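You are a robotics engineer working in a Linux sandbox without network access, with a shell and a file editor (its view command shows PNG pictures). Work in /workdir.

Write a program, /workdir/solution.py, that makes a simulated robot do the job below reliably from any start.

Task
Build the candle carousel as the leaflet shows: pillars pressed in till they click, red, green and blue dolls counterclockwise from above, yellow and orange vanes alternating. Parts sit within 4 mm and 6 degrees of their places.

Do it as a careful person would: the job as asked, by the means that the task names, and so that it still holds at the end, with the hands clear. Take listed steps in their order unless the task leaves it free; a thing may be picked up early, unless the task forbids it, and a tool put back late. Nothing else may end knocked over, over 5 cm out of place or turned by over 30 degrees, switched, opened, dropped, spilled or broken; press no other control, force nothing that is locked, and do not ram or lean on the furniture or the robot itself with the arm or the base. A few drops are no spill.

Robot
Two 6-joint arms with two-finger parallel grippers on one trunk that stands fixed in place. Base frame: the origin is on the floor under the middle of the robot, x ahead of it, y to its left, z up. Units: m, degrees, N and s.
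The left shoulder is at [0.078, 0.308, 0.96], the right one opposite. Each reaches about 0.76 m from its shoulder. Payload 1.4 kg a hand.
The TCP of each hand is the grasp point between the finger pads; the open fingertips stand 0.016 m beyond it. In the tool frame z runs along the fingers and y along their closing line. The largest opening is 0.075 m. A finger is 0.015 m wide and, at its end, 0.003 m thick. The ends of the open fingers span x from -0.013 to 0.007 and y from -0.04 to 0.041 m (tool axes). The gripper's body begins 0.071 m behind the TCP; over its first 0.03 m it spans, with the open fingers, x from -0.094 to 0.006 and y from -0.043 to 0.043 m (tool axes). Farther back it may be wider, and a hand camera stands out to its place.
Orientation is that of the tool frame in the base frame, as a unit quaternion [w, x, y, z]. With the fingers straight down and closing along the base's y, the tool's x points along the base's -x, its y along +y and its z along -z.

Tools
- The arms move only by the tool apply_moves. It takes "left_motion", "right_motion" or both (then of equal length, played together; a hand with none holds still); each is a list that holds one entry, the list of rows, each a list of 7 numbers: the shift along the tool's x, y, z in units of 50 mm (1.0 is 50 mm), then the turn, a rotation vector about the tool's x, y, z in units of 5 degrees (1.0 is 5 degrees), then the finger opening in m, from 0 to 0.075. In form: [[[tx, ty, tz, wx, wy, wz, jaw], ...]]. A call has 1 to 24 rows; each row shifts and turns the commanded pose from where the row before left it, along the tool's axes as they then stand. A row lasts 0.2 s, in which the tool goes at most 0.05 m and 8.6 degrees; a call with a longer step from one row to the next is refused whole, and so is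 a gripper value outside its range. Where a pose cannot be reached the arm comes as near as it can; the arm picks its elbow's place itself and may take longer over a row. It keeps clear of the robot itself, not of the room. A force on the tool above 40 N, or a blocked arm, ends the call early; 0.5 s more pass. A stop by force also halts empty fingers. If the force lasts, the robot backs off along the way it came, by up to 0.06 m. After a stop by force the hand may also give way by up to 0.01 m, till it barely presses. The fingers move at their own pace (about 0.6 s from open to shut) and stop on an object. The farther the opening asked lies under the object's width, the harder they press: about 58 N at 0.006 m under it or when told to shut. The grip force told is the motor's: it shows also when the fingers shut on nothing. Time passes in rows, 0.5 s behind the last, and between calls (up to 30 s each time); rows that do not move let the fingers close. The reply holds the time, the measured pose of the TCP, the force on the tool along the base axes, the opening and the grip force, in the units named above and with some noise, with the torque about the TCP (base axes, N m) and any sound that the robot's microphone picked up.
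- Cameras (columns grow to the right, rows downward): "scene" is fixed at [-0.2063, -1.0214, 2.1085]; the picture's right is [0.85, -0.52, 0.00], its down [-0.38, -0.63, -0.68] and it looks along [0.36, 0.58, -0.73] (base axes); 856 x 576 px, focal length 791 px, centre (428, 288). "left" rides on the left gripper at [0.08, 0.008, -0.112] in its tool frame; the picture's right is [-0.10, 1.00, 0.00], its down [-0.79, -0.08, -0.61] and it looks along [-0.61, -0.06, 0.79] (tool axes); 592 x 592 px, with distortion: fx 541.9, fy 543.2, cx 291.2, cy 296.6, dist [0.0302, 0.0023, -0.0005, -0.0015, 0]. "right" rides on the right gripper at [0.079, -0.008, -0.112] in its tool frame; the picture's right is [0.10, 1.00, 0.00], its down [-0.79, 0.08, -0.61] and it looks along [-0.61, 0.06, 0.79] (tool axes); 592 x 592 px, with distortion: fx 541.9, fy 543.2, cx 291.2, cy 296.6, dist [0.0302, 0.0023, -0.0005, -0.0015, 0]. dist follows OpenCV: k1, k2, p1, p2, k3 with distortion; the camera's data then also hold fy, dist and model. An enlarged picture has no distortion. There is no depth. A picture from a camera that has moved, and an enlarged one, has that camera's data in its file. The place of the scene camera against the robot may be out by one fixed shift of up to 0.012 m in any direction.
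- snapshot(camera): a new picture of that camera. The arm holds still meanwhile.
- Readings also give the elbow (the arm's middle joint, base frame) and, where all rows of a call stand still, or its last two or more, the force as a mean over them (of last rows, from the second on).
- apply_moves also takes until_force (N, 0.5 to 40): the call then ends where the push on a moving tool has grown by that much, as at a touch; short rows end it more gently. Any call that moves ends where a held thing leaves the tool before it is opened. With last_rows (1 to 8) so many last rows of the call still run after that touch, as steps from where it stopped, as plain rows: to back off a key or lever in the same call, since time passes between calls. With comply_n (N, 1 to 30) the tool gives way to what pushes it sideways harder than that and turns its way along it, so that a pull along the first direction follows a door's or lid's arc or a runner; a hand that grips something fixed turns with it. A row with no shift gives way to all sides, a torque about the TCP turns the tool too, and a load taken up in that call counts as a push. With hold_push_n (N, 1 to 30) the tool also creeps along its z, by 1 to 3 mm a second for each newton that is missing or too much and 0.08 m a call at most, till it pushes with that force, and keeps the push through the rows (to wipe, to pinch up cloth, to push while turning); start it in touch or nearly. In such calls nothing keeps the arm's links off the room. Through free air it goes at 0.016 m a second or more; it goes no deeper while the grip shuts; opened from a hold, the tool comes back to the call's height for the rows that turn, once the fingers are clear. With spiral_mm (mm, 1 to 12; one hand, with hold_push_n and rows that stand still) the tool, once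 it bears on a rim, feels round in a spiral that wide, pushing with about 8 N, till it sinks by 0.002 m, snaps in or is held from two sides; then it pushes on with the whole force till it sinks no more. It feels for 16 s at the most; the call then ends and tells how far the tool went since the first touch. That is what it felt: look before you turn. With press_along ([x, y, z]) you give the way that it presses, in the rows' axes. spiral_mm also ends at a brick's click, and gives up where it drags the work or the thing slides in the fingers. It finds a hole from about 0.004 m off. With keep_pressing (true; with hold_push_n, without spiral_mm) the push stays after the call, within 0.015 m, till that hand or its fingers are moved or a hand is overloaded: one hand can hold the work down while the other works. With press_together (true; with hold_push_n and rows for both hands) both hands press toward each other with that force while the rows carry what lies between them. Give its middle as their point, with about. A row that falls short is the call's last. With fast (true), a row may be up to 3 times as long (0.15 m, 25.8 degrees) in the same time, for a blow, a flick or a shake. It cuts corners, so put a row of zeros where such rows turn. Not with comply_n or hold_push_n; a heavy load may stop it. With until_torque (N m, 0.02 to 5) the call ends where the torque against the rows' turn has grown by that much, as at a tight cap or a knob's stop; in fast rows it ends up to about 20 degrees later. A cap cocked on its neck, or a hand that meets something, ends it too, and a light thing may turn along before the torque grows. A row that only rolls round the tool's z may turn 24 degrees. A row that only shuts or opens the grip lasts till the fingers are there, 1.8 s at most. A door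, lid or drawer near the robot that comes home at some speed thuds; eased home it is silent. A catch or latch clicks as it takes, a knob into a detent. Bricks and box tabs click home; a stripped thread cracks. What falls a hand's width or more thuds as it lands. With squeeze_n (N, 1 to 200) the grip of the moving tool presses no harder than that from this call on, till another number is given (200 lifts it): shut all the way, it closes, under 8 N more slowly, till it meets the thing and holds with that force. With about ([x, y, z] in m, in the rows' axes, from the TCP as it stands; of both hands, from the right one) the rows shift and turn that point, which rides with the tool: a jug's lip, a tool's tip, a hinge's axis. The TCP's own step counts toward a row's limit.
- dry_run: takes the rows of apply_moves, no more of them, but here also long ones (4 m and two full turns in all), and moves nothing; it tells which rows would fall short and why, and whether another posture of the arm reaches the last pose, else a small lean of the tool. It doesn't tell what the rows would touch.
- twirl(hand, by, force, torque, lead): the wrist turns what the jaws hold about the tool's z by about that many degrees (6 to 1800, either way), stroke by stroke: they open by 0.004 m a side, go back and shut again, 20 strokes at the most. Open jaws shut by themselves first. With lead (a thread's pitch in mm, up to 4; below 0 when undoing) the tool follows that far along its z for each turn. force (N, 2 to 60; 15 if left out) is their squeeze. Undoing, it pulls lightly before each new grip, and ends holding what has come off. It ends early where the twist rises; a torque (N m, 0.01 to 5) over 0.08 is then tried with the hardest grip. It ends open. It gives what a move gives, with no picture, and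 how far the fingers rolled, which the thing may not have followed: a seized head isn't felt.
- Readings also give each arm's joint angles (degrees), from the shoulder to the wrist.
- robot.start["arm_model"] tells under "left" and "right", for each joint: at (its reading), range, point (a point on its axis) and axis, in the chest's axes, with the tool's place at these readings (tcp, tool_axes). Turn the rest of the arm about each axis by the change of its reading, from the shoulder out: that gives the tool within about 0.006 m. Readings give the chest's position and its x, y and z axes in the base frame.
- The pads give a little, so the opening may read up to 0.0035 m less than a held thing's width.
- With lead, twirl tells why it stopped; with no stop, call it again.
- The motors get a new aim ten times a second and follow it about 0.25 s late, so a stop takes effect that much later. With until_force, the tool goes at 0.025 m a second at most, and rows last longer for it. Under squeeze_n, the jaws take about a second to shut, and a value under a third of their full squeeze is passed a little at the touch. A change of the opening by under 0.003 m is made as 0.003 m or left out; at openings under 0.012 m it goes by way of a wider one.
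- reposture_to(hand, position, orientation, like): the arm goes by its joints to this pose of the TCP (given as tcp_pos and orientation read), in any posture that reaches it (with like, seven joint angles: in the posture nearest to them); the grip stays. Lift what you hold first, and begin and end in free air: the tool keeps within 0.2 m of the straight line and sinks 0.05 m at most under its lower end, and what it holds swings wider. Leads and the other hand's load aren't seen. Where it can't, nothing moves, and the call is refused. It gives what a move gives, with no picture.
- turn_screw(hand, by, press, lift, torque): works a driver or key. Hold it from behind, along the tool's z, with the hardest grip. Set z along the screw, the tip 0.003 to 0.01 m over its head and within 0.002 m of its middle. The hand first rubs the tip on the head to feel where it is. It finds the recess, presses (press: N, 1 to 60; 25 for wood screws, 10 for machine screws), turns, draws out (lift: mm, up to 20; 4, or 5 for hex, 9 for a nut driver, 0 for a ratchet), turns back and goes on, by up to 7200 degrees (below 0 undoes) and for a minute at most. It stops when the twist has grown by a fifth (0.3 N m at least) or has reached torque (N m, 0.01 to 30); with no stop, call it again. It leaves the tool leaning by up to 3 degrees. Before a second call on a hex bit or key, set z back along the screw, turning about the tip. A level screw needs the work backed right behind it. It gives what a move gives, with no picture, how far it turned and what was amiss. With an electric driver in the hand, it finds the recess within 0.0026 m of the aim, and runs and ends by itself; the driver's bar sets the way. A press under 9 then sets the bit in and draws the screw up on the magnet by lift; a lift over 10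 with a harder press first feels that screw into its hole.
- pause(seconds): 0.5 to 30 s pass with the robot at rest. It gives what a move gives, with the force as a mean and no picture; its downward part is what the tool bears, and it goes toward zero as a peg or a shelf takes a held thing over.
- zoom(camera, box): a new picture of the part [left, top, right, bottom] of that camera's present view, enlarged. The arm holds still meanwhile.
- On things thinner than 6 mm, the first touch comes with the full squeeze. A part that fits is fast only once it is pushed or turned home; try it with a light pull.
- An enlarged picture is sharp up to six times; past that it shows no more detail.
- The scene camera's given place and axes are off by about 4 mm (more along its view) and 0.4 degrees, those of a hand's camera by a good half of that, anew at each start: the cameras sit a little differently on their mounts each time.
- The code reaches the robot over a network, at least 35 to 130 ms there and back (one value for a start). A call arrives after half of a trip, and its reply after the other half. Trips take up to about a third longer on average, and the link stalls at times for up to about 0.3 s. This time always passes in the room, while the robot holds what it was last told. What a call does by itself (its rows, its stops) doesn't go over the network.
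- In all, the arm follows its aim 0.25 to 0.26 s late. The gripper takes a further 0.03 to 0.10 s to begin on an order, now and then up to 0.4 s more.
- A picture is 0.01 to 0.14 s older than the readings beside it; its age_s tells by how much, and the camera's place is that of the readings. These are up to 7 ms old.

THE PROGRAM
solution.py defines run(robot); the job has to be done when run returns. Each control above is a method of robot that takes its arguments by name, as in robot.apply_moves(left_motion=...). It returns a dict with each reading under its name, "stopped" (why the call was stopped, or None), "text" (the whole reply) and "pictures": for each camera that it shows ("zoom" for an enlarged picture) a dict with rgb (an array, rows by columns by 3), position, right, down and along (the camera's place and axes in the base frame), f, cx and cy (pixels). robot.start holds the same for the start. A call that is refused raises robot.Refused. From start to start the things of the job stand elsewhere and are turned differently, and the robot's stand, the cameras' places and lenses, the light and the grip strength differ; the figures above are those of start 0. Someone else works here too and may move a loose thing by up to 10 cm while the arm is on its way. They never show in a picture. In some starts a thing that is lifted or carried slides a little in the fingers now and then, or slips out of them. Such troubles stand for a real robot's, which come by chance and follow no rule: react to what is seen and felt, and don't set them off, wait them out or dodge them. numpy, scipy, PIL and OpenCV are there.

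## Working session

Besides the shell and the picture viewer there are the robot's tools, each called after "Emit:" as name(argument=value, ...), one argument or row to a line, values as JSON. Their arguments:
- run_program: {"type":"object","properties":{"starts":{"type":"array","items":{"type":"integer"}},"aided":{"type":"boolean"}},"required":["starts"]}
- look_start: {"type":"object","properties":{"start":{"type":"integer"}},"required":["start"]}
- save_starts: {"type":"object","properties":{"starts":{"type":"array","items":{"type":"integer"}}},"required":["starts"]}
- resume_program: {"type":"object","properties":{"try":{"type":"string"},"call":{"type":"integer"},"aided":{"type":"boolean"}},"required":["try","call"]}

Start 0 reads:
time: 0.0
left_tcp_pos: [0.2853, 0.4231, 0.956]
left_orientation: [-0.017, -0.007, 1.0, -0.004]
left_force: [0.3, 0.3, -0.1]
left_torque: [0.0, 0.02, -0.01]
left_finger_gap: 0.0749
left_grip_force: 0.0
left_joint angles: [-24.6, 7.3, 0.0, 102.6, 72.0, 90.3, -23.7]
left_elbow: [0.1089, 0.3218, 1.2221]
right_tcp_pos: [0.2871, -0.1707, 1.008]
right_orientation: [0.002, -0.004, 1.0, 0.006]
right_force: [-0.8, -0.8, -0.2]
right_torque: [0.01, 0.01, 0.0]
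right_finger_gap: 0.0749
right_grip_force: 0.1
right_joint angles: [25.2, 6.0, 0.0, 91.8, 81.6, 89.4, 24.8]
right_elbow: [0.1029, -0.28, 1.2229]
chest position: [-0.0001, -0.0001, 0.9599]
chest axes: [[1.0, 0.0, 0.0], [0.0, 1.0, 0.0], [0.0, 0.0, 1.0]]
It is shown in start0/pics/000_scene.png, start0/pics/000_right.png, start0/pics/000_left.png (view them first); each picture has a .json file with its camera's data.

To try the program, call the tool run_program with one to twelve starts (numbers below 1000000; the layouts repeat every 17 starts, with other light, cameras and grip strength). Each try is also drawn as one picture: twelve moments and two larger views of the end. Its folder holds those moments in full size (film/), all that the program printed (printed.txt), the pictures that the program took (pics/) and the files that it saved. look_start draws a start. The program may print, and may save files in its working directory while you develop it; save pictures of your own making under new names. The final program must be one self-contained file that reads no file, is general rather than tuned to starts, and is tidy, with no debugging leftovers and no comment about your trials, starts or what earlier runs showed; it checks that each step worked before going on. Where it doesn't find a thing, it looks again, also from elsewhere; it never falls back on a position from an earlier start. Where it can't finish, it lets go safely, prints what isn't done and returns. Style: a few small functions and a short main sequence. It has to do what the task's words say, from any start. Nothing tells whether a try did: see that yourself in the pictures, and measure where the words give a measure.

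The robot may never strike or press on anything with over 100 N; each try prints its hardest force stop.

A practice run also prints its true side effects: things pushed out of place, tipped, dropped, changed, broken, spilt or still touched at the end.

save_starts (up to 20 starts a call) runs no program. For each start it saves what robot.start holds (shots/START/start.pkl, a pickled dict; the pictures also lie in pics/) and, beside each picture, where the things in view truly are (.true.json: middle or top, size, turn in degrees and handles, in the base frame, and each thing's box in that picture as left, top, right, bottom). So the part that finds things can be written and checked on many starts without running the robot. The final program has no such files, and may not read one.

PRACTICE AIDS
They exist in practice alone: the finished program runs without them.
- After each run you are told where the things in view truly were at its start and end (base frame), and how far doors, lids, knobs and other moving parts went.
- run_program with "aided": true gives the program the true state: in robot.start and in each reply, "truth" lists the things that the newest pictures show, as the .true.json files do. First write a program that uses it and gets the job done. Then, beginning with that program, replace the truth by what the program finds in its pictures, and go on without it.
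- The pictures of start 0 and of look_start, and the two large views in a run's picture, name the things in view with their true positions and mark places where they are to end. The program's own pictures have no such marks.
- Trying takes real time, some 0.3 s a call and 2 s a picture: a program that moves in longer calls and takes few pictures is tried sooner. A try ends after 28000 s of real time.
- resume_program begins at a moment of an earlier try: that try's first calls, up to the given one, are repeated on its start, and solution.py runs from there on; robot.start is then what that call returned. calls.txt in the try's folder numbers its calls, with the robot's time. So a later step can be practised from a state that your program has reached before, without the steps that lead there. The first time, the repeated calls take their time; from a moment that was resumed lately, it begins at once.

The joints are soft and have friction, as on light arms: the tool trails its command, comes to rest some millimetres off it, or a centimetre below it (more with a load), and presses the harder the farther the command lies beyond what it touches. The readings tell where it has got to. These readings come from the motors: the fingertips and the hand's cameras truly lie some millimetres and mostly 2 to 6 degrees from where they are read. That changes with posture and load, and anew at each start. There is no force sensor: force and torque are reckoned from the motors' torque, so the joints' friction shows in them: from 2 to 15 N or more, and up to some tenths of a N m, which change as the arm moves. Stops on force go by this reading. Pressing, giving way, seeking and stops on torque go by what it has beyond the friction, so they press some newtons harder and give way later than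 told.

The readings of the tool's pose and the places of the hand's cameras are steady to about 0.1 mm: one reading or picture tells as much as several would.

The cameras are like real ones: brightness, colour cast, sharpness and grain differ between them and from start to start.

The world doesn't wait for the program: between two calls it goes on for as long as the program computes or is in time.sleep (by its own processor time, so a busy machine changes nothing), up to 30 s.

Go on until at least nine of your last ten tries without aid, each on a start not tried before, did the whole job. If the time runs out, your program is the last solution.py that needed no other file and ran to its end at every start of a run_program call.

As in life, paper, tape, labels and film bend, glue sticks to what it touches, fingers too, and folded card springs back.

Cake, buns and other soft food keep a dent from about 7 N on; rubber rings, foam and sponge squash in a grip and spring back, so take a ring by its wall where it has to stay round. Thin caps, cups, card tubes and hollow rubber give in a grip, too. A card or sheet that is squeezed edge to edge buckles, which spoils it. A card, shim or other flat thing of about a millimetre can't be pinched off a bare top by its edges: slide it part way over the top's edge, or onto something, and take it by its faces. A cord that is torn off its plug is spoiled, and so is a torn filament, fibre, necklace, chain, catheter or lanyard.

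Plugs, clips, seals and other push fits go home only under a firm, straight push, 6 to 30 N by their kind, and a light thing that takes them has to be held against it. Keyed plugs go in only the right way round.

```bash
cd /workdir; ls -laR . | head -60; cat start0/pics/*.json; nproc; free -g; python3 -c "import cv2, scipy, numpy; print(cv2.__version__, scipy.__version__, numpy.__version__)"; pip list 2>/dev/null
```

```text
.:
total 16
drwxr-xr-x  4 agent agent 4096 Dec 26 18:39 .
drwxr-xr-x 22 root  root  4096 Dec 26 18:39 ..
drwxr-xr-x  2 agent agent 4096 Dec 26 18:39 pics
drwxr-xr-x  3 agent agent 4096 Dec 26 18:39 start0

./pics:
total 8
drwxr-xr-x 2 agent agent 4096 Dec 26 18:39 .
drwxr-xr-x 4 agent agent 4096 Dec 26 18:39 ..

./start0:
total 12
drwxr-xr-x 3 agent agent 4096 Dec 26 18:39 .
drwxr-xr-x 4 agent agent 4096 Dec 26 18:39 ..
drwxr-xr-x 2 agent agent 4096 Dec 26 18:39 pics

./start0/pics:
total 1544
drwxr-xr-x 2 agent agent   4096 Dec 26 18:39 .
drwxr-xr-x 3 agent agent   4096 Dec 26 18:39 ..
-rw-r--r-- 1 agent agent    278 Jan  1  1970 000_left.json
-rw-r--r-- 1 agent agent 354617 Jan  1  1970 000_left.png
-rw-r--r-- 1 agent agent    278 Jan  1  1970 000_right.json
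-rw-r--r-- 1 agent agent 455259 Jan  1  1970 000_right.png
-rw-r--r-- 1 agent agent    198 Jan  1  1970 000_scene.json
-rw-r--r-- 1 agent agent 745465 Jan  1  1970 000_scene.png
{"position": [0.2093, 0.4314, 1.0702], "right": [0.0825, 0.9965, -0.0125], "down": [0.8081, -0.0595, 0.586], "along": [0.5831, -0.0585, -0.8102], "f": 541.9, "cx": 291.2, "cy": 296.6, "fy": 543.2, "dist": [0.0302, 0.0023, -0.0005, -0.0015, 0], "model": "radial", "age_s": 0.032}{"position": [0.2079, -0.1809, 1.1195], "right": [-0.1063, 0.9942, 0.0124], "down": [0.7849, 0.0762, 0.6149], "along": [0.6105, 0.0752, -0.7884], "f": 541.9, "cx": 291.2, "cy": 296.6, "fy": 543.2, "dist": [0.0302, 0.0023, -0.0005, -0.0015, 0], "model": "radial", "age_s": 0.039}{"position": [-0.2063, -1.0214, 2.1085], "right": [0.8529, -0.522, 0.0], "down": [-0.3826, -0.6252, -0.6802], "along": [0.3551, 0.5802, -0.733], "f": 791.3, "cx": 428.0, "cy": 288.0, "age_s": 0.062}2
               total        used        free      shared  buff/cache   available
Mem:               3           0           3           0           0           3
Swap:              0           0           0
4.12.0 1.16.1 2.3.5
```

View /workdir/start0/pics/000_scene.png

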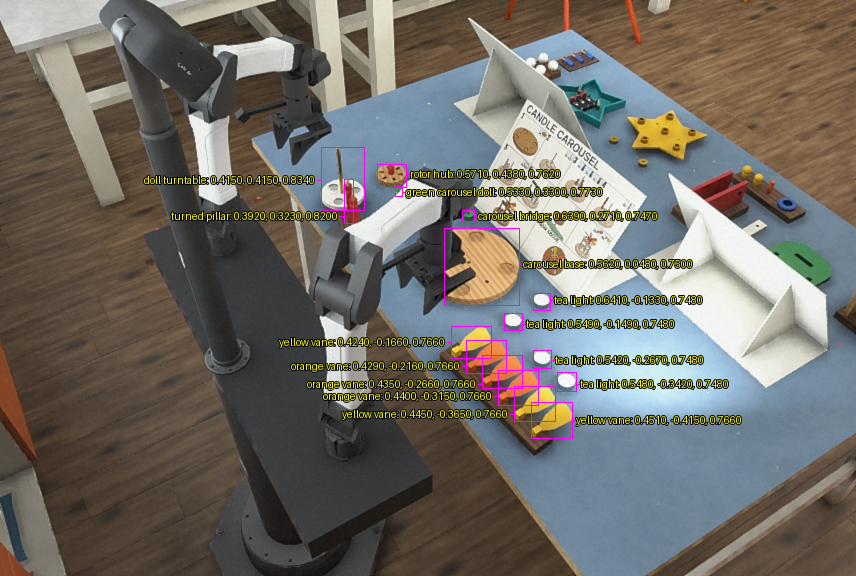

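View /workdir/start0/pics/000_right.png

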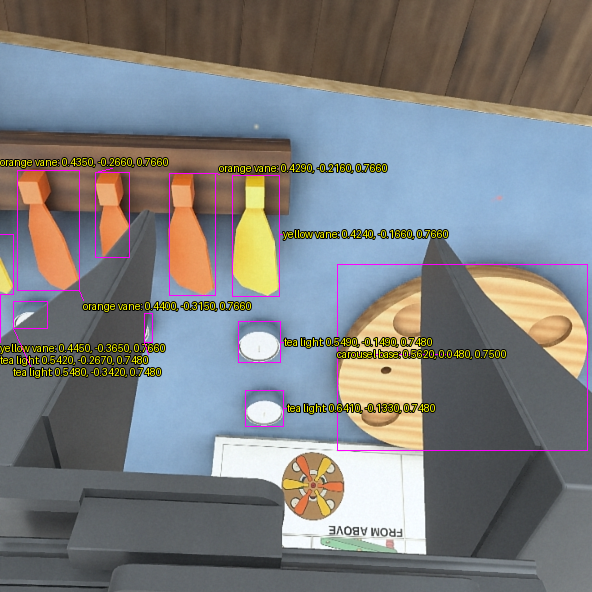

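View /workdir/start0/pics/000_left.png

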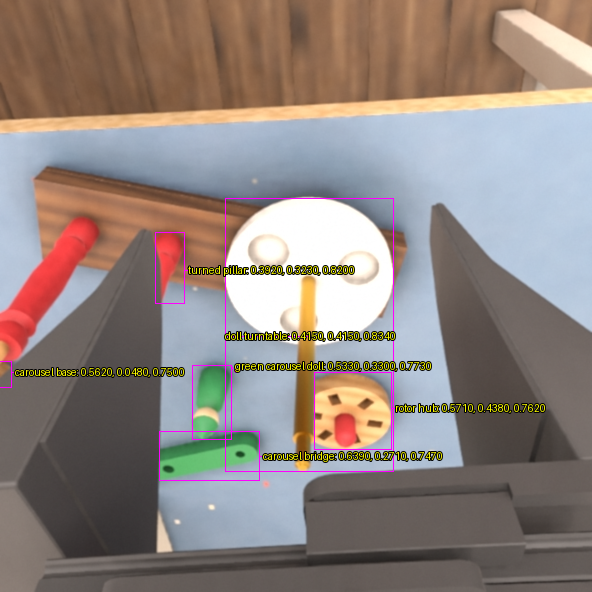

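Emit:
save_starts(
  starts=[0,1,2,3,4,5,6,7,8,9,10,11,12,13,14,15,16],
)

```text
shots/0: start.pkl, pics/000_scene.true.json, pics/000_right.true.json, pics/000_left.true.json
shots/1: start.pkl, pics/000_scene.true.json, pics/000_right.true.json, pics/000_left.true.json
shots/2: start.pkl, pics/000_scene.true.json, pics/000_right.true.json, pics/000_left.true.json
shots/3: start.pkl, pics/000_scene.true.json, pics/000_right.true.json, pics/000_left.true.json
shots/4: start.pkl, pics/000_scene.true.json, pics/000_right.true.json, pics/000_left.true.json
shots/5: start.pkl, pics/000_scene.true.json, pics/000_right.true.json, pics/000_left.true.json
shots/6: start.pkl, pics/000_scene.true.json, pics/000_right.true.json, pics/000_left.true.json
shots/7: start.pkl, pics/000_scene.true.json, pics/000_right.true.json, pics/000_left.true.json
shots/8: start.pkl, pics/000_scene.true.json, pics/000_right.true.json, pics/000_left.true.json
shots/9: start.pkl, pics/000_scene.true.json, pics/000_right.true.json, pics/000_left.true.json
shots/10: start.pkl, pics/000_scene.true.json, pics/000_right.true.json, pics/000_left.true.json
shots/11: start.pkl, pics/000_scene.true.json, pics/000_right.true.json, pics/000_left.true.json
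shots/12: start.pkl, pics/000_scene.true.json, pics/000_right.true.json, pics/000_left.true.json
shots/13: start.pkl, pics/000_scene.true.json, pics/000_right.true.json, pics/000_left.true.json
shots/14: start.pkl, pics/000_scene.true.json, pics/000_right.true.json, pics/000_left.true.json
shots/15: start.pkl, pics/000_scene.true.json, pics/000_right.true.json, pics/000_left.true.json
shots/16: start.pkl, pics/000_scene.true.json, pics/000_right.true.json, pics/000_left.true.json
```

Emit:
look_start(
  start=1,
)

```text
time: 0.0
left_tcp_pos: [0.2832, 0.4299, 0.9833]
left_orientation: [-0.013, -0.007, 1.0, 0.005]
left_force: [0.3, 0.1, -0.1]
left_torque: [0.02, 0.01, 0.04]
left_finger_gap: 0.0749
left_grip_force: 0.1
left_joint angles: [-25.4, 6.5, 0.0, 97.3, 77.4, 91.2, -24.6]
left_elbow: [0.1052, 0.3211, 1.222]
right_tcp_pos: [0.2959, -0.1534, 0.982]
right_orientation: [0.004, -0.006, 1.0, 0.011]
right_force: [0.0, 0.1, -1.0]
right_torque: [-0.02, -0.01, -0.02]
right_finger_gap: 0.0749
right_grip_force: 0.1
right_joint angles: [27.2, 8.7, 0.0, 94.7, 75.6, 89.1, 26.6]
right_elbow: [0.1128, -0.2719, 1.221]
chest position: [0.0002, 0.0, 0.9602]
chest axes: [[1.0, 0.0, 0.0], [0.0, 1.0, 0.0], [0.0, 0.0, 1.0]]
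pictures: runs/002_start1/pics/000_scene.png, runs/002_start1/pics/000_right.png, runs/002_start1/pics/000_left.png
```

```bash
cd /workdir; ls shots/0 shots/0/pics; python3 -c "
import json,pickle
for c in ['scene','left','right']:
    print(c, json.dumps(json.load(open(f'shots/0/pics/000_{c}.true.json')),indent=None))
s=pickle.load(open('shots/0/start.pkl','rb'))
for k,v in s.items():
    if k=='pictures':
        for c,p in v.items(): print(c,{a:(b.shape if a=='rgb' else b) for a,b in p.items()})
    else: print(k,v)
"
```

```text
shots/0:
pics
start.pkl

shots/0/pics:
000_left.json
000_left.png
000_left.true.json
000_right.json
000_right.png
000_right.true.json
000_scene.json
000_scene.png
000_scene.true.json
scene {"time_s": 0.0, "things": [{"name": "carousel base", "centre": [0.562, 0.048, 0.75], "size": [0.233, 0.233, 0.02], "yaw": -90.0, "tilt": 0, "foot_top_z": [0.74, 0.76], "box": [444, 228, 519, 305]}, {"name": "doll turntable", "centre": [0.415, 0.415, 0.834], "size": [0.108, 0.108, 0.173], "yaw": -104.0, "tilt": 0, "foot_top_z": [0.747, 0.92], "handles": [[0.415, 0.415, 0.861]], "box": [321, 147, 364, 210]}, {"name": "green carousel doll", "centre": [0.533, 0.33, 0.773], "size": [0.026, 0.026, 0.066], "yaw": -68.0, "tilt": 0, "foot_top_z": [0.74, 0.806], "box": [395, 186, 402, 196]}, {"name": "carousel bridge", "centre": [0.639, 0.271, 0.747], "size": [0.18, 0.026, 0.015], "yaw": -74.0, "tilt": 0, "foot_top_z": [0.74, 0.755], "box": [462, 210, 474, 221]}, {"name": "rotor hub", "centre": [0.571, 0.438, 0.762], "size": [0.075, 0.075, 0.044], "yaw": -102.0, "tilt": 0, "foot_top_z": [0.74, 0.784], "handles": [[0.571, 0.438, 0.77]], "box": [377, 164, 406, 187]}, {"name": "yellow vane", "centre": [0.424, -0.166, 0.766], "size": [0.096, 0.038, 0.039], "yaw": 6.0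, "tilt": 2, "foot_top_z": [0.745, 0.787], "box": [451, 326, 491, 358]}, {"name": "orange vane", "centre": [0.429, -0.216, 0.766], "size": [0.096, 0.038, 0.039], "yaw": 6.0, "tilt": 2, "foot_top_z": [0.745, 0.787], "box": [466, 340, 506, 373]}, {"name": "yellow vane", "centre": [0.445, -0.365, 0.766], "size": [0.096, 0.038, 0.039], "yaw": 6.0, "tilt": 2, "foot_top_z": [0.745, 0.787], "box": [514, 386, 555, 421]}, {"name": "orange vane", "centre": [0.435, -0.266, 0.766], "size": [0.096, 0.038, 0.039], "yaw": 6.0, "tilt": 2, "foot_top_z": [0.745, 0.787], "box": [482, 355, 522, 388]}, {"name": "yellow vane", "centre": [0.451, -0.415, 0.766], "size": [0.096, 0.038, 0.039], "yaw": 6.0, "tilt": 2, "foot_top_z": [0.745, 0.787], "box": [531, 402, 572, 438]}, {"name": "orange vane", "centre": [0.44, -0.315, 0.766], "size": [0.096, 0.038, 0.039], "yaw": 6.0, "tilt": 2, "foot_top_z": [0.745, 0.787], "box": [498, 370, 538, 405]}, {"name": "tea light", "centre": [0.641, -0.133, 0.748], "size": [0.038, 0.038, 0.016], "yaw": -90.0, "tilt": 0, "foot_top_z": [0.74, 0.756], "box": [533, 293, 550, 310]}, {"name": "tea light", "centre": [0.549, -0.149, 0.748], "size": [0.038, 0.038, 0.016], "yaw": -71.0, "tilt": 0, "foot_top_z": [0.74, 0.756], "box": [504, 313, 522, 330]}, {"name": "tea light", "centre": [0.542, -0.267, 0.748], "size": [0.038, 0.038, 0.016], "yaw": -124.0, "tilt": 0, "foot_top_z": [0.74, 0.756], "box": [533, 350, 551, 368]}, {"name": "tea light", "centre": [0.548, -0.342, 0.748], "size": [0.038, 0.038, 0.016], "yaw": -125.0, "tilt": 0, "foot_top_z": [0.74, 0.756], "box": [557, 372, 576, 391]}, {"name": "turned pillar", "centre": [0.392, 0.323, 0.82], "size": [0.018, 0.018, 0.144], "yaw": -104.0, "tilt": 0, "foot_top_z": [0.748, 0.892], "box": [344, 179, 353, 223]}]}
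left {"time_s": 0.0, "things": [{"name": "carousel base", "centre": [0.562, 0.048, 0.75], "size": [0.233, 0.233, 0.02], "yaw": -90.0, "tilt": 0, "foot_top_z": [0.74, 0.76], "box": [-12, 361, 11, 387]}, {"name": "doll turntable", "centre": [0.415, 0.415, 0.834], "size": [0.108, 0.108, 0.173], "yaw": -104.0, "tilt": 0, "foot_top_z": [0.747, 0.92], "handles": [[0.415, 0.415, 0.861]], "box": [225, 198, 393, 471]}, {"name": "green carousel doll", "centre": [0.533, 0.33, 0.773], "size": [0.026, 0.026, 0.066], "yaw": -68.0, "tilt": 0, "foot_top_z": [0.74, 0.806], "box": [192, 365, 231, 439]}, {"name": "carousel bridge", "centre": [0.639, 0.271, 0.747], "size": [0.18, 0.026, 0.015], "yaw": -74.0, "tilt": 0, "foot_top_z": [0.74, 0.755], "box": [159, 431, 259, 480]}, {"name": "rotor hub", "centre": [0.571, 0.438, 0.762], "size": [0.075, 0.075, 0.044], "yaw": -102.0, "tilt": 0, "foot_top_z": [0.74, 0.784], "handles": [[0.571, 0.438, 0.77]], "box": [314, 372, 391, 449]}, {"name": "yellow vane", "centre": [0.424, -0.166, 0.766], "size": [0.096, 0.038, 0.039], "yaw": 6.0, "tilt": 2, "foot_top_z": [0.745, 0.787]}, {"name": "orange vane", "centre": [0.429, -0.216, 0.766], "size": [0.096, 0.038, 0.039], "yaw": 6.0, "tilt": 2, "foot_top_z": [0.745, 0.787]}, {"name": "yellow vane", "centre": [0.445, -0.365, 0.766], "size": [0.096, 0.038, 0.039], "yaw": 6.0, "tilt": 2, "foot_top_z": [0.745, 0.787]}, {"name": "orange vane", "centre": [0.435, -0.266, 0.766], "size": [0.096, 0.038, 0.039], "yaw": 6.0, "tilt": 2, "foot_top_z": [0.745, 0.787]}, {"name": "yellow vane", "centre": [0.451, -0.415, 0.766], "size": [0.096, 0.038, 0.039], "yaw": 6.0, "tilt": 2, "foot_top_z": [0.745, 0.787]}, {"name": "orange vane", "centre": [0.44, -0.315, 0.766], "size": [0.096, 0.038, 0.039], "yaw": 6.0, "tilt": 2, "foot_top_z":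 [0.745, 0.787]}, {"name": "tea light", "centre": [0.641, -0.133, 0.748], "size": [0.038, 0.038, 0.016], "yaw": -90.0, "tilt": 0, "foot_top_z": [0.74, 0.756]}, {"name": "tea light", "centre": [0.549, -0.149, 0.748], "size": [0.038, 0.038, 0.016], "yaw": -71.0, "tilt": 0, "foot_top_z": [0.74, 0.756]}, {"name": "tea light", "centre": [0.542, -0.267, 0.748], "size": [0.038, 0.038, 0.016], "yaw": -124.0, "tilt": 0, "foot_top_z": [0.74, 0.756]}, {"name": "tea light", "centre": [0.548, -0.342, 0.748], "size": [0.038, 0.038, 0.016], "yaw": -125.0, "tilt": 0, "foot_top_z": [0.74, 0.756]}, {"name": "turned pillar", "centre": [0.392, 0.323, 0.82], "size": [0.018, 0.018, 0.144], "yaw": -104.0, "tilt": 0, "foot_top_z": [0.748, 0.892], "box": [155, 232, 184, 303]}]}
right {"time_s": 0.0, "things": [{"name": "carousel base", "centre": [0.562, 0.048, 0.75], "size": [0.233, 0.233, 0.02], "yaw": -90.0, "tilt": 0, "foot_top_z": [0.74, 0.76], "box": [337, 264, 587, 450]}, {"name": "doll turntable", "centre": [0.415, 0.415, 0.834], "size": [0.108, 0.108, 0.173], "yaw": -104.0, "tilt": 0, "foot_top_z": [0.747, 0.92], "handles": [[0.415, 0.415, 0.861]]}, {"name": "green carousel doll", "centre": [0.533, 0.33, 0.773], "size": [0.026, 0.026, 0.066], "yaw": -68.0, "tilt": 0, "foot_top_z": [0.74, 0.806]}, {"name": "carousel bridge", "centre": [0.639, 0.271, 0.747], "size": [0.18, 0.026, 0.015], "yaw": -74.0, "tilt": 0, "foot_top_z": [0.74, 0.755]}, {"name": "rotor hub", "centre": [0.571, 0.438, 0.762], "size": [0.075, 0.075, 0.044], "yaw": -102.0, "tilt": 0, "foot_top_z": [0.74, 0.784], "handles": [[0.571, 0.438, 0.77]]}, {"name": "yellow vane", "centre": [0.424, -0.166, 0.766], "size": [0.096, 0.038, 0.039], "yaw": 6.0, "tilt": 2, "foot_top_z": [0.745, 0.787], "box": [232, 175, 279, 296]}, {"name":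 "orange vane", "centre": [0.429, -0.216, 0.766], "size": [0.096, 0.038, 0.039], "yaw": 6.0, "tilt": 2, "foot_top_z": [0.745, 0.787], "box": [169, 173, 215, 295]}, {"name": "yellow vane", "centre": [0.445, -0.365, 0.766], "size": [0.096, 0.038, 0.039], "yaw": 6.0, "tilt": 2, "foot_top_z": [0.745, 0.787], "box": [-12, 234, 13, 294]}, {"name": "orange vane", "centre": [0.435, -0.266, 0.766], "size": [0.096, 0.038, 0.039], "yaw": 6.0, "tilt": 2, "foot_top_z": [0.745, 0.787], "box": [95, 172, 129, 257]}, {"name": "yellow vane", "centre": [0.451, -0.415, 0.766], "size": [0.096, 0.038, 0.039], "yaw": 6.0, "tilt": 2, "foot_top_z": [0.745, 0.787]}, {"name": "orange vane", "centre": [0.44, -0.315, 0.766], "size": [0.096, 0.038, 0.039], "yaw": 6.0, "tilt": 2, "foot_top_z": [0.745, 0.787], "box": [17, 170, 79, 290]}, {"name": "tea light", "centre": [0.641, -0.133, 0.748], "size": [0.038, 0.038, 0.016], "yaw": -90.0, "tilt": 0, "foot_top_z": [0.74, 0.756], "box": [245, 390, 283, 426]}, {"name": "tea light", "centre": [0.549, -0.149, 0.748], "size": [0.038, 0.038, 0.016], "yaw": -71.0, "tilt": 0, "foot_top_z": [0.74, 0.756], "box": [238, 321, 280, 362]}, {"name": "tea light", "centre": [0.542, -0.267, 0.748], "size": [0.038, 0.038, 0.016], "yaw": -124.0, "tilt": 0, "foot_top_z": [0.74, 0.756], "box": [144, 313, 152, 342]}, {"name": "tea light", "centre": [0.548, -0.342, 0.748], "size": [0.038, 0.038, 0.016], "yaw": -125.0, "tilt": 0, "foot_top_z": [0.74, 0.756], "box": [13, 301, 47, 328]}, {"name": "turned pillar", "centre": [0.392, 0.323, 0.82], "size": [0.018, 0.018, 0.144], "yaw": -104.0, "tilt": 0, "foot_top_z": [0.748, 0.892]}]}
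stopped None
text time: 0.0
left_tcp_pos: [0.2853, 0.4231, 0.956]
left_orientation: [-0.017, -0.007, 1.0, -0.004]
left_force: [0.3, 0.3, -0.1]
left_torque: [0.0, 0.02, -0.01]
left_finger_gap: 0.0749
left_grip_force: 0.0
left_joint angles: [-24.6, 7.3, 0.0, 102.6, 72.0, 90.3, -23.7]
left_elbow: [0.1089, 0.3218, 1.2221]
right_tcp_pos: [0.2871, -0.1707, 1.008]
right_orientation: [0.002, -0.004, 1.0, 0.006]
right_force: [-0.8, -0.8, -0.2]
right_torque: [0.01, 0.01, 0.0]
right_finger_gap: 0.0749
right_grip_force: 0.1
right_joint angles: [25.2, 6.0, 0.0, 91.8, 81.6, 89.4, 24.8]
right_elbow: [0.1029, -0.28, 1.2229]
chest position: [-0.0001, -0.0001, 0.9599]
chest axes: [[1.0, 0.0, 0.0], [0.0, 1.0, 0.0], [0.0, 0.0, 1.0]]
time 0.0
left_tcp_pos [0.2853, 0.4231, 0.956]
left_orientation [-0.017, -0.007, 1.0, -0.004]
left_force [0.3, 0.3, -0.1]
left_torque [0.0, 0.02, -0.01]
left_finger_gap 0.0749
left_grip_force 0.0
left_joint angles [-24.6, 7.3, 0.0, 102.6, 72.0, 90.3, -23.7]
left_elbow [0.1089, 0.3218, 1.2221]
right_tcp_pos [0.2871, -0.1707, 1.008]
right_orientation [0.002, -0.004, 1.0, 0.006]
right_force [-0.8, -0.8, -0.2]
right_torque [0.01, 0.01, 0.0]
right_finger_gap 0.0749
right_grip_force 0.1
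right_joint angles [25.2, 6.0, 0.0, 91.8, 81.6, 89.4, 24.8]
right_elbow [0.1029, -0.28, 1.2229]
chest position [-0.0001, -0.0001, 0.9599]
chest axes [[1.0, 0.0, 0.0], [0.0, 1.0, 0.0], [0.0, 0.0, 1.0]]
scene {'position': array([-0.2063, -1.0214,  2.1085]), 'right': array([ 0.8529, -0.522 ,  0.    ]), 'down': array([-0.3826, -0.6252, -0.6802]), 'along': array([ 0.3551,  0.5802, -0.733 ]), 'f': 791.3, 'cx': 428.0, 'cy': 288.0, 'age_s': 0.062, 'rgb': (576, 856, 3)}
right {'position': array([ 0.2079, -0.1809,  1.1195]), 'right': array([-0.1063,  0.9942,  0.0124]), 'down': array([0.7849, 0.0762, 0.6149]), 'along': array([ 0.6105,  0.0752, -0.7884]), 'f': 541.9, 'cx': 291.2, 'cy': 296.6, 'fy': 543.2, 'dist': array([ 0.0302,  0.0023, -0.0005, -0.0015,  0.    ]), 'model': 'radial', 'age_s': 0.039, 'rgb': (592, 592, 3)}
left {'position': array([0.2093, 0.4314, 1.0702]), 'right': array([ 0.0825,  0.9965, -0.0125]), 'down': array([ 0.8081, -0.0595,  0.586 ]), 'along': array([ 0.5831, -0.0585, -0.8102]), 'f': 541.9, 'cx': 291.2, 'cy': 296.6, 'fy': 543.2, 'dist': array([ 0.0302,  0.0023, -0.0005, -0.0015,  0.    ]), 'model': 'radial', 'age_s': 0.032, 'rgb': (592, 592, 3)}
arm_model {'left': {'at': [-24.55, 7.32, 0.0, 102.62, 72.01, 90.26, -23.73], 'range': [[-148.0, 173.0], [-88.0, 118.0], [0.0, 0.0], [2.0, 175.0], [-88.0, 88.0], [2.0, 178.0], [-118.0, 118.0]], 'point': [[0.06, 0.3, -0.0409], [0.0782, 0.3083, 0.0], [0.0782, 0.3083, 0.0], [0.1088, 0.3223, 0.2619], [0.3369, 0.4265, 0.2347], [0.3705, 0.4418, 0.1594], [0.3334, 0.4251, 0.1255]], 'axis': [[0.0, 0.0, -1.0], [-0.4155, 0.9096, 0.0], [0.0, 0.0, 0.0], [-0.4155, 0.9096, 0.0], [-0.4155, 0.9096, 0.0], [0.9091, 0.4153, -0.0339], [0.0327, 0.01, 0.9994]], 'slides': [False, False, False, False, False, False, False], 'tcp': [0.2852, 0.4231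, -0.004], 'tool_axes': [[-0.9994, -0.0142, 0.0328], [-0.0145, 0.9999, -0.0096], [-0.0327, -0.01, -0.9994]]}, 'right': {'at': [25.24, 6.03, 0.0, 91.85, 81.65, 89.42, 24.77], 'range': [[-148.0, 173.0], [-88.0, 118.0], [0.0, 0.0], [2.0, 175.0], [-88.0, 88.0], [2.0, 178.0], [-118.0, 118.0]], 'point': [[0.06, -0.3, -0.0409], [0.0781, -0.2914, 0.0], [0.0781, -0.2914, 0.0], [0.1032, -0.2796, 0.2625], [0.3301, -0.1727, 0.2884], [0.3664, -0.1556, 0.2147], [0.3308, -0.172, 0.1791]], 'axis': [[0.0, 0.0, 1.0], [-0.4264, 0.9045, 0.0], [0.0, 0.0, 0.0], [-0.4264, 0.9045, 0.0], [-0.4264, 0.9045, 0.0], [-0.9045, -0.4264, -0.0083], [0.0032, 0.0127, -0.9999]], 'slides': [False, False, False, False, False, False, False], 'tcp': [0.2872, -0.1707, 0.048], 'tool_axes': [[-1.0, -0.0082, -0.0033], [-0.0082, 0.9999, 0.0126], [0.0032, 0.0127, -0.9999]]}}
```

View /workdir/runs/002_start1/pics/000_scene.png

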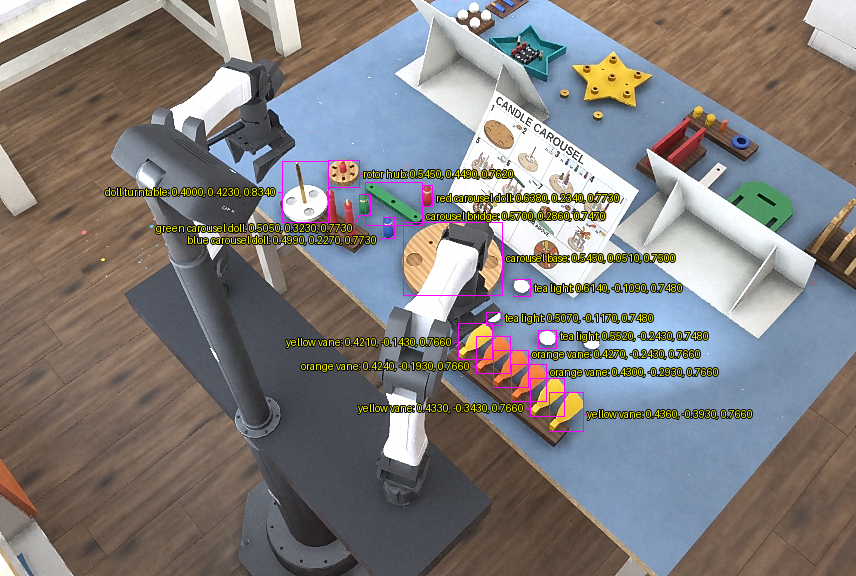

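```bash
cd /workdir; python3 -c "
import json,pickle,cv2,numpy as np
ims=[cv2.imread(f'shots/{i}/pics/000_scene.png') for i in range(17)]
print([i.shape for i in ims])
def grid(ims,n,w,h):
    ims=[cv2.resize(i,(w,h),interpolation=cv2.INTER_AREA) for i in ims]
    while len(ims)%n: ims.append(np.zeros_like(ims[0]))
    return np.vstack([np.hstack(ims[i:i+n]) for i in range(0,len(ims),n)])
cv2.imwrite('pics/a.png',grid(ims[:9],3,642,432))
cv2.imwrite('pics/b.png',grid(ims[9:],3,642,432))
for i in range(17):
    s=pickle.load(open(f'shots/{i}/start.pkl','rb'))
    print(i,s['pictures']['scene']['position'],s['pictures']['scene']['f'],s['left_tcp_pos'],s['right_tcp_pos'],s['chest position'],s['pictures']['left']['f'])
    t=json.load(open(f'shots/{i}/pics/000_scene.true.json'))['things']
    print('   ','; '.join(f\"{a['name'].replace('carousel ','')} {a['centre']} {a['yaw']:.0f}\" for a in t if 'vane' not in a['name'] and 'tea' not in a['name']))
"
```

```text
[(576, 856, 3), (576, 856, 3), (576, 856, 3), (576, 856, 3), (576, 856, 3), (576, 856, 3), (576, 856, 3), (576, 856, 3), (576, 856, 3), (576, 856, 3), (576, 856, 3), (576, 856, 3), (576, 856, 3), (576, 856, 3), (576, 856, 3), (576, 856, 3), (576, 856, 3)]
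0 [-0.2063 -1.0214  2.1085] 791.3 [0.2853, 0.4231, 0.956] [0.2871, -0.1707, 1.008] [-0.0001, -0.0001, 0.9599] 541.9
    base [0.562, 0.048, 0.75] -90; doll turntable [0.415, 0.415, 0.834] -104; green doll [0.533, 0.33, 0.773] -68; bridge [0.639, 0.271, 0.747] -74; rotor hub [0.571, 0.438, 0.762] -102; turned pillar [0.392, 0.323, 0.82] -104
1 [-0.2612 -0.6863  2.296 ] 791.3 [0.2832, 0.4299, 0.9833] [0.2959, -0.1534, 0.982] [0.0002, 0.0, 0.9602] 541.9
    base [0.545, 0.051, 0.75] -91; doll turntable [0.4, 0.423, 0.834] -81; red doll [0.638, 0.234, 0.773] -112; green doll [0.505, 0.323, 0.773] -110; blue doll [0.499, 0.227, 0.773] -74; bridge [0.57, 0.286, 0.747] -84; rotor hub [0.545, 0.449, 0.762] -129
2 [-0.3859 -0.8581  2.0754] 791.3 [0.2784, 0.4278, 0.9554] [0.2799, -0.1828, 1.0245] [-0.0001, -0.0001, 0.9601] 541.9
    base [0.551, 0.04, 0.75] -86; doll turntable [0.423, 0.415, 0.834] -78; green doll [0.402, 0.204, 0.773] -92; blue doll [0.529, 0.198, 0.773] -98; bridge [0.646, 0.302, 0.747] -87; rotor hub [0.549, 0.426, 0.762] -86
3 [-0.1335 -1.0783  2.0875] 791.3 [0.2837, 0.4295, 0.9556] [0.3158, -0.2361, 0.958] [0.0, 0.0001, 0.9601] 541.9
    base [0.549, 0.037, 0.75] -91; doll turntable [0.386, 0.371, 0.834] -73; red doll [0.578, 0.243, 0.773] -115; green doll [0.558, 0.356, 0.773] -87; blue doll [0.529, 0.254, 0.773] -86; bridge [0.656, 0.288, 0.747] -93; rotor hub [0.568, 0.456, 0.762] -89
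4 [-0.1865 -0.6579  1.8445] 791.3 [0.2874, 0.4243, 1.0042] [0.3336, -0.2136, 0.9582] [0.0002, 0.0, 0.9599] 541.9
    base [0.553, 0.04, 0.75] -87; doll turntable [0.42, 0.426, 0.834] -83; red doll [0.522, 0.194, 0.773] -86; green doll [0.526, 0.343, 0.773] -86; blue doll [0.525, 0.25, 0.773] -107; bridge [0.624, 0.295, 0.747] -62; rotor hub [0.568, 0.45, 0.762] -65
5 [-0.267  -0.8611  2.2026] 791.3 [0.3155, 0.1092, 0.9854] [0.3506, -0.2577, 0.958] [-0.0, -0.0, 0.9601] 541.9
    base [0.565, 0.049, 0.75] -90; doll turntable [0.379, 0.343, 0.834] -86; red doll [0.488, 0.215, 0.773] -108; green doll [0.502, 0.317, 0.773] -114; blue doll [0.523, 0.271, 0.773] -86; bridge [0.587, 0.274, 0.747] -84
6 [-0.0842 -0.7053  1.9307] 791.3 [0.289, 0.4255, 0.9938] [0.3409, -0.1969, 0.9583] [-0.0, 0.0, 0.9601] 541.9
    base [0.542, 0.04, 0.75] -91; doll turntable [0.397, 0.404, 0.834] -72; red doll [0.515, 0.202, 0.773] -97; green doll [0.523, 0.391, 0.773] -102; blue doll [0.518, 0.259, 0.773] -99; bridge [0.568, 0.264, 0.747] -90; rotor hub [0.672, 0.453, 0.762] -70
7 [-0.1908 -0.7678  2.2595] 791.3 [0.2794, 0.4364, 1.0088] [0.2884, -0.1728, 1.0235] [0.0001, -0.0003, 0.9602] 541.9
    base [0.57, 0.03, 0.75] -90; doll turntable [0.418, 0.386, 0.834] -95; red doll [0.514, 0.201, 0.773] -72; green doll [0.533, 0.384, 0.773] -93; blue doll [0.523, 0.285, 0.773] -107; bridge [0.588, 0.256, 0.747] -94; rotor hub [0.666, 0.336, 0.762] -90
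8 [-0.2416 -0.9641  2.1616] 791.3 [0.284, 0.4259, 0.9548] [0.3177, -0.2377, 1.0123] [0.0001, -0.0, 0.9601] 541.9
    base [0.541, 0.043, 0.75] -84; doll turntable [0.417, 0.428, 0.834] -96; red doll [0.51, 0.202, 0.773] -97; green doll [0.503, 0.334, 0.773] -124; blue doll [0.569, 0.314, 0.773] -89; bridge [0.661, 0.302, 0.747] -122; rotor hub [0.635, 0.45, 0.762] -67
9 [-0.1816 -0.9685  2.1954] 791.3 [0.2835, 0.4258, 0.991] [0.3293, -0.2175, 1.0022] [0.0002, -0.0002, 0.9599] 541.9
    base [0.542, 0.038, 0.75] -88; doll turntable [0.411, 0.418, 0.834] -93; green doll [0.602, 0.39, 0.773] -108; blue doll [0.488, 0.306, 0.773] -86; bridge [0.584, 0.264, 0.747] -90; rotor hub [0.654, 0.466, 0.762] -81
10 [ 0.2273 -0.2043  1.844 ] 597.7 [0.2752, 0.4355, 1.0059] [0.288, -0.1681, 1.0221] [-0.0, -0.0001, 0.9599] 541.9
    base [0.57, 0.03, 0.75] -90; doll turntable [0.419, 0.36, 0.834] -100; red doll [0.49, 0.2, 0.773] -81; green doll [0.521, 0.332, 0.773] -88; blue doll [0.527, 0.278, 0.773] -59; bridge [0.589, 0.301, 0.747] -81; rotor hub [0.651, 0.452, 0.762] -79
11 [-0.792  -1.3674  2.1761] 791.3 [0.279, 0.4289, 0.9546] [0.3359, -0.207, 0.958] [-0.0001, 0.0001, 0.9599] 541.9
    base [0.55, 0.039, 0.75] -84; doll turntable [0.423, 0.401, 0.834] -98; green doll [0.526, 0.37, 0.773] -72; blue doll [0.527, 0.302, 0.773] -88; bridge [0.584, 0.285, 0.747] -94; rotor hub [0.679, 0.436, 0.762] -54
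12 [-0.2382  1.0176  2.1802] 791.3 [0.284, 0.4286, 0.9554] [0.2365, -0.4896, 1.0076] [-0.0, -0.0002, 0.9601] 541.9
    base [0.564, 0.043, 0.75] -88; doll turntable [0.375, 0.34, 0.834] -92; green doll [0.496, 0.21, 0.773] -111; blue doll [0.561, 0.303, 0.773] -119; bridge [0.638, 0.273, 0.747] -94; rotor hub [0.594, 0.459, 0.762] -125
13 [ 0.1075 -0.4886  1.7206] 548.6 [0.2873, 0.4198, 0.9576] [0.2309, -0.4967, 0.9993] [-0.0, -0.0001, 0.96] 541.9
    base [0.522, 0.037, 0.75] -92; doll turntable [0.406, 0.416, 0.834] -77; red doll [0.507, 0.221, 0.773] -84; green doll [0.526, 0.342, 0.773] -90; blue doll [0.525, 0.27, 0.773] -88; bridge [0.615, 0.285, 0.747] -57; rotor hub [0.574, 0.489, 0.762] -86
14 [-0.1977 -0.7316  2.29  ] 791.3 [0.2818, 0.4326, 1.011] [0.3537, -0.1739, 0.9587] [0.0, 0.0001, 0.9599] 541.9
    base [0.556, 0.046, 0.75] -85; doll turntable [0.424, 0.404, 0.834] -97; red doll [0.578, 0.221, 0.773] -109; green doll [0.557, 0.35, 0.773] -94; blue doll [0.513, 0.22, 0.773] -60; bridge [0.64, 0.302, 0.747] -99; rotor hub [0.577, 0.477, 0.762] -70
15 [-0.367  -1.6353  2.1332] 791.3 [0.2821, 0.4282, 0.9571] [0.3476, -0.186, 0.9582] [-0.0001, -0.0001, 0.9599] 541.9
    base [0.533, 0.045, 0.75] -94; doll turntable [0.424, 0.382, 0.834] -95; green doll [0.53, 0.344, 0.773] -74; blue doll [0.535, 0.29, 0.773] -69; bridge [0.618, 0.279, 0.747] -93; rotor hub [0.614, 0.436, 0.762] -113
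16 [ 0.1611 -0.0708  1.8566] 665.5 [0.2859, 0.4302, 1.0089] [0.2384, -0.4908, 0.9944] [-0.0, 0.0, 0.9601] 541.9
    base [0.531, 0.046, 0.75] -92; doll turntable [0.423, 0.423, 0.834] -101; red doll [0.619, 0.231, 0.773] -93; green doll [0.566, 0.253, 0.773] -81; blue doll [0.499, 0.296, 0.773] -68; bridge [0.693, 0.291, 0.747] -98; rotor hub [0.581, 0.427, 0.762] -89
```

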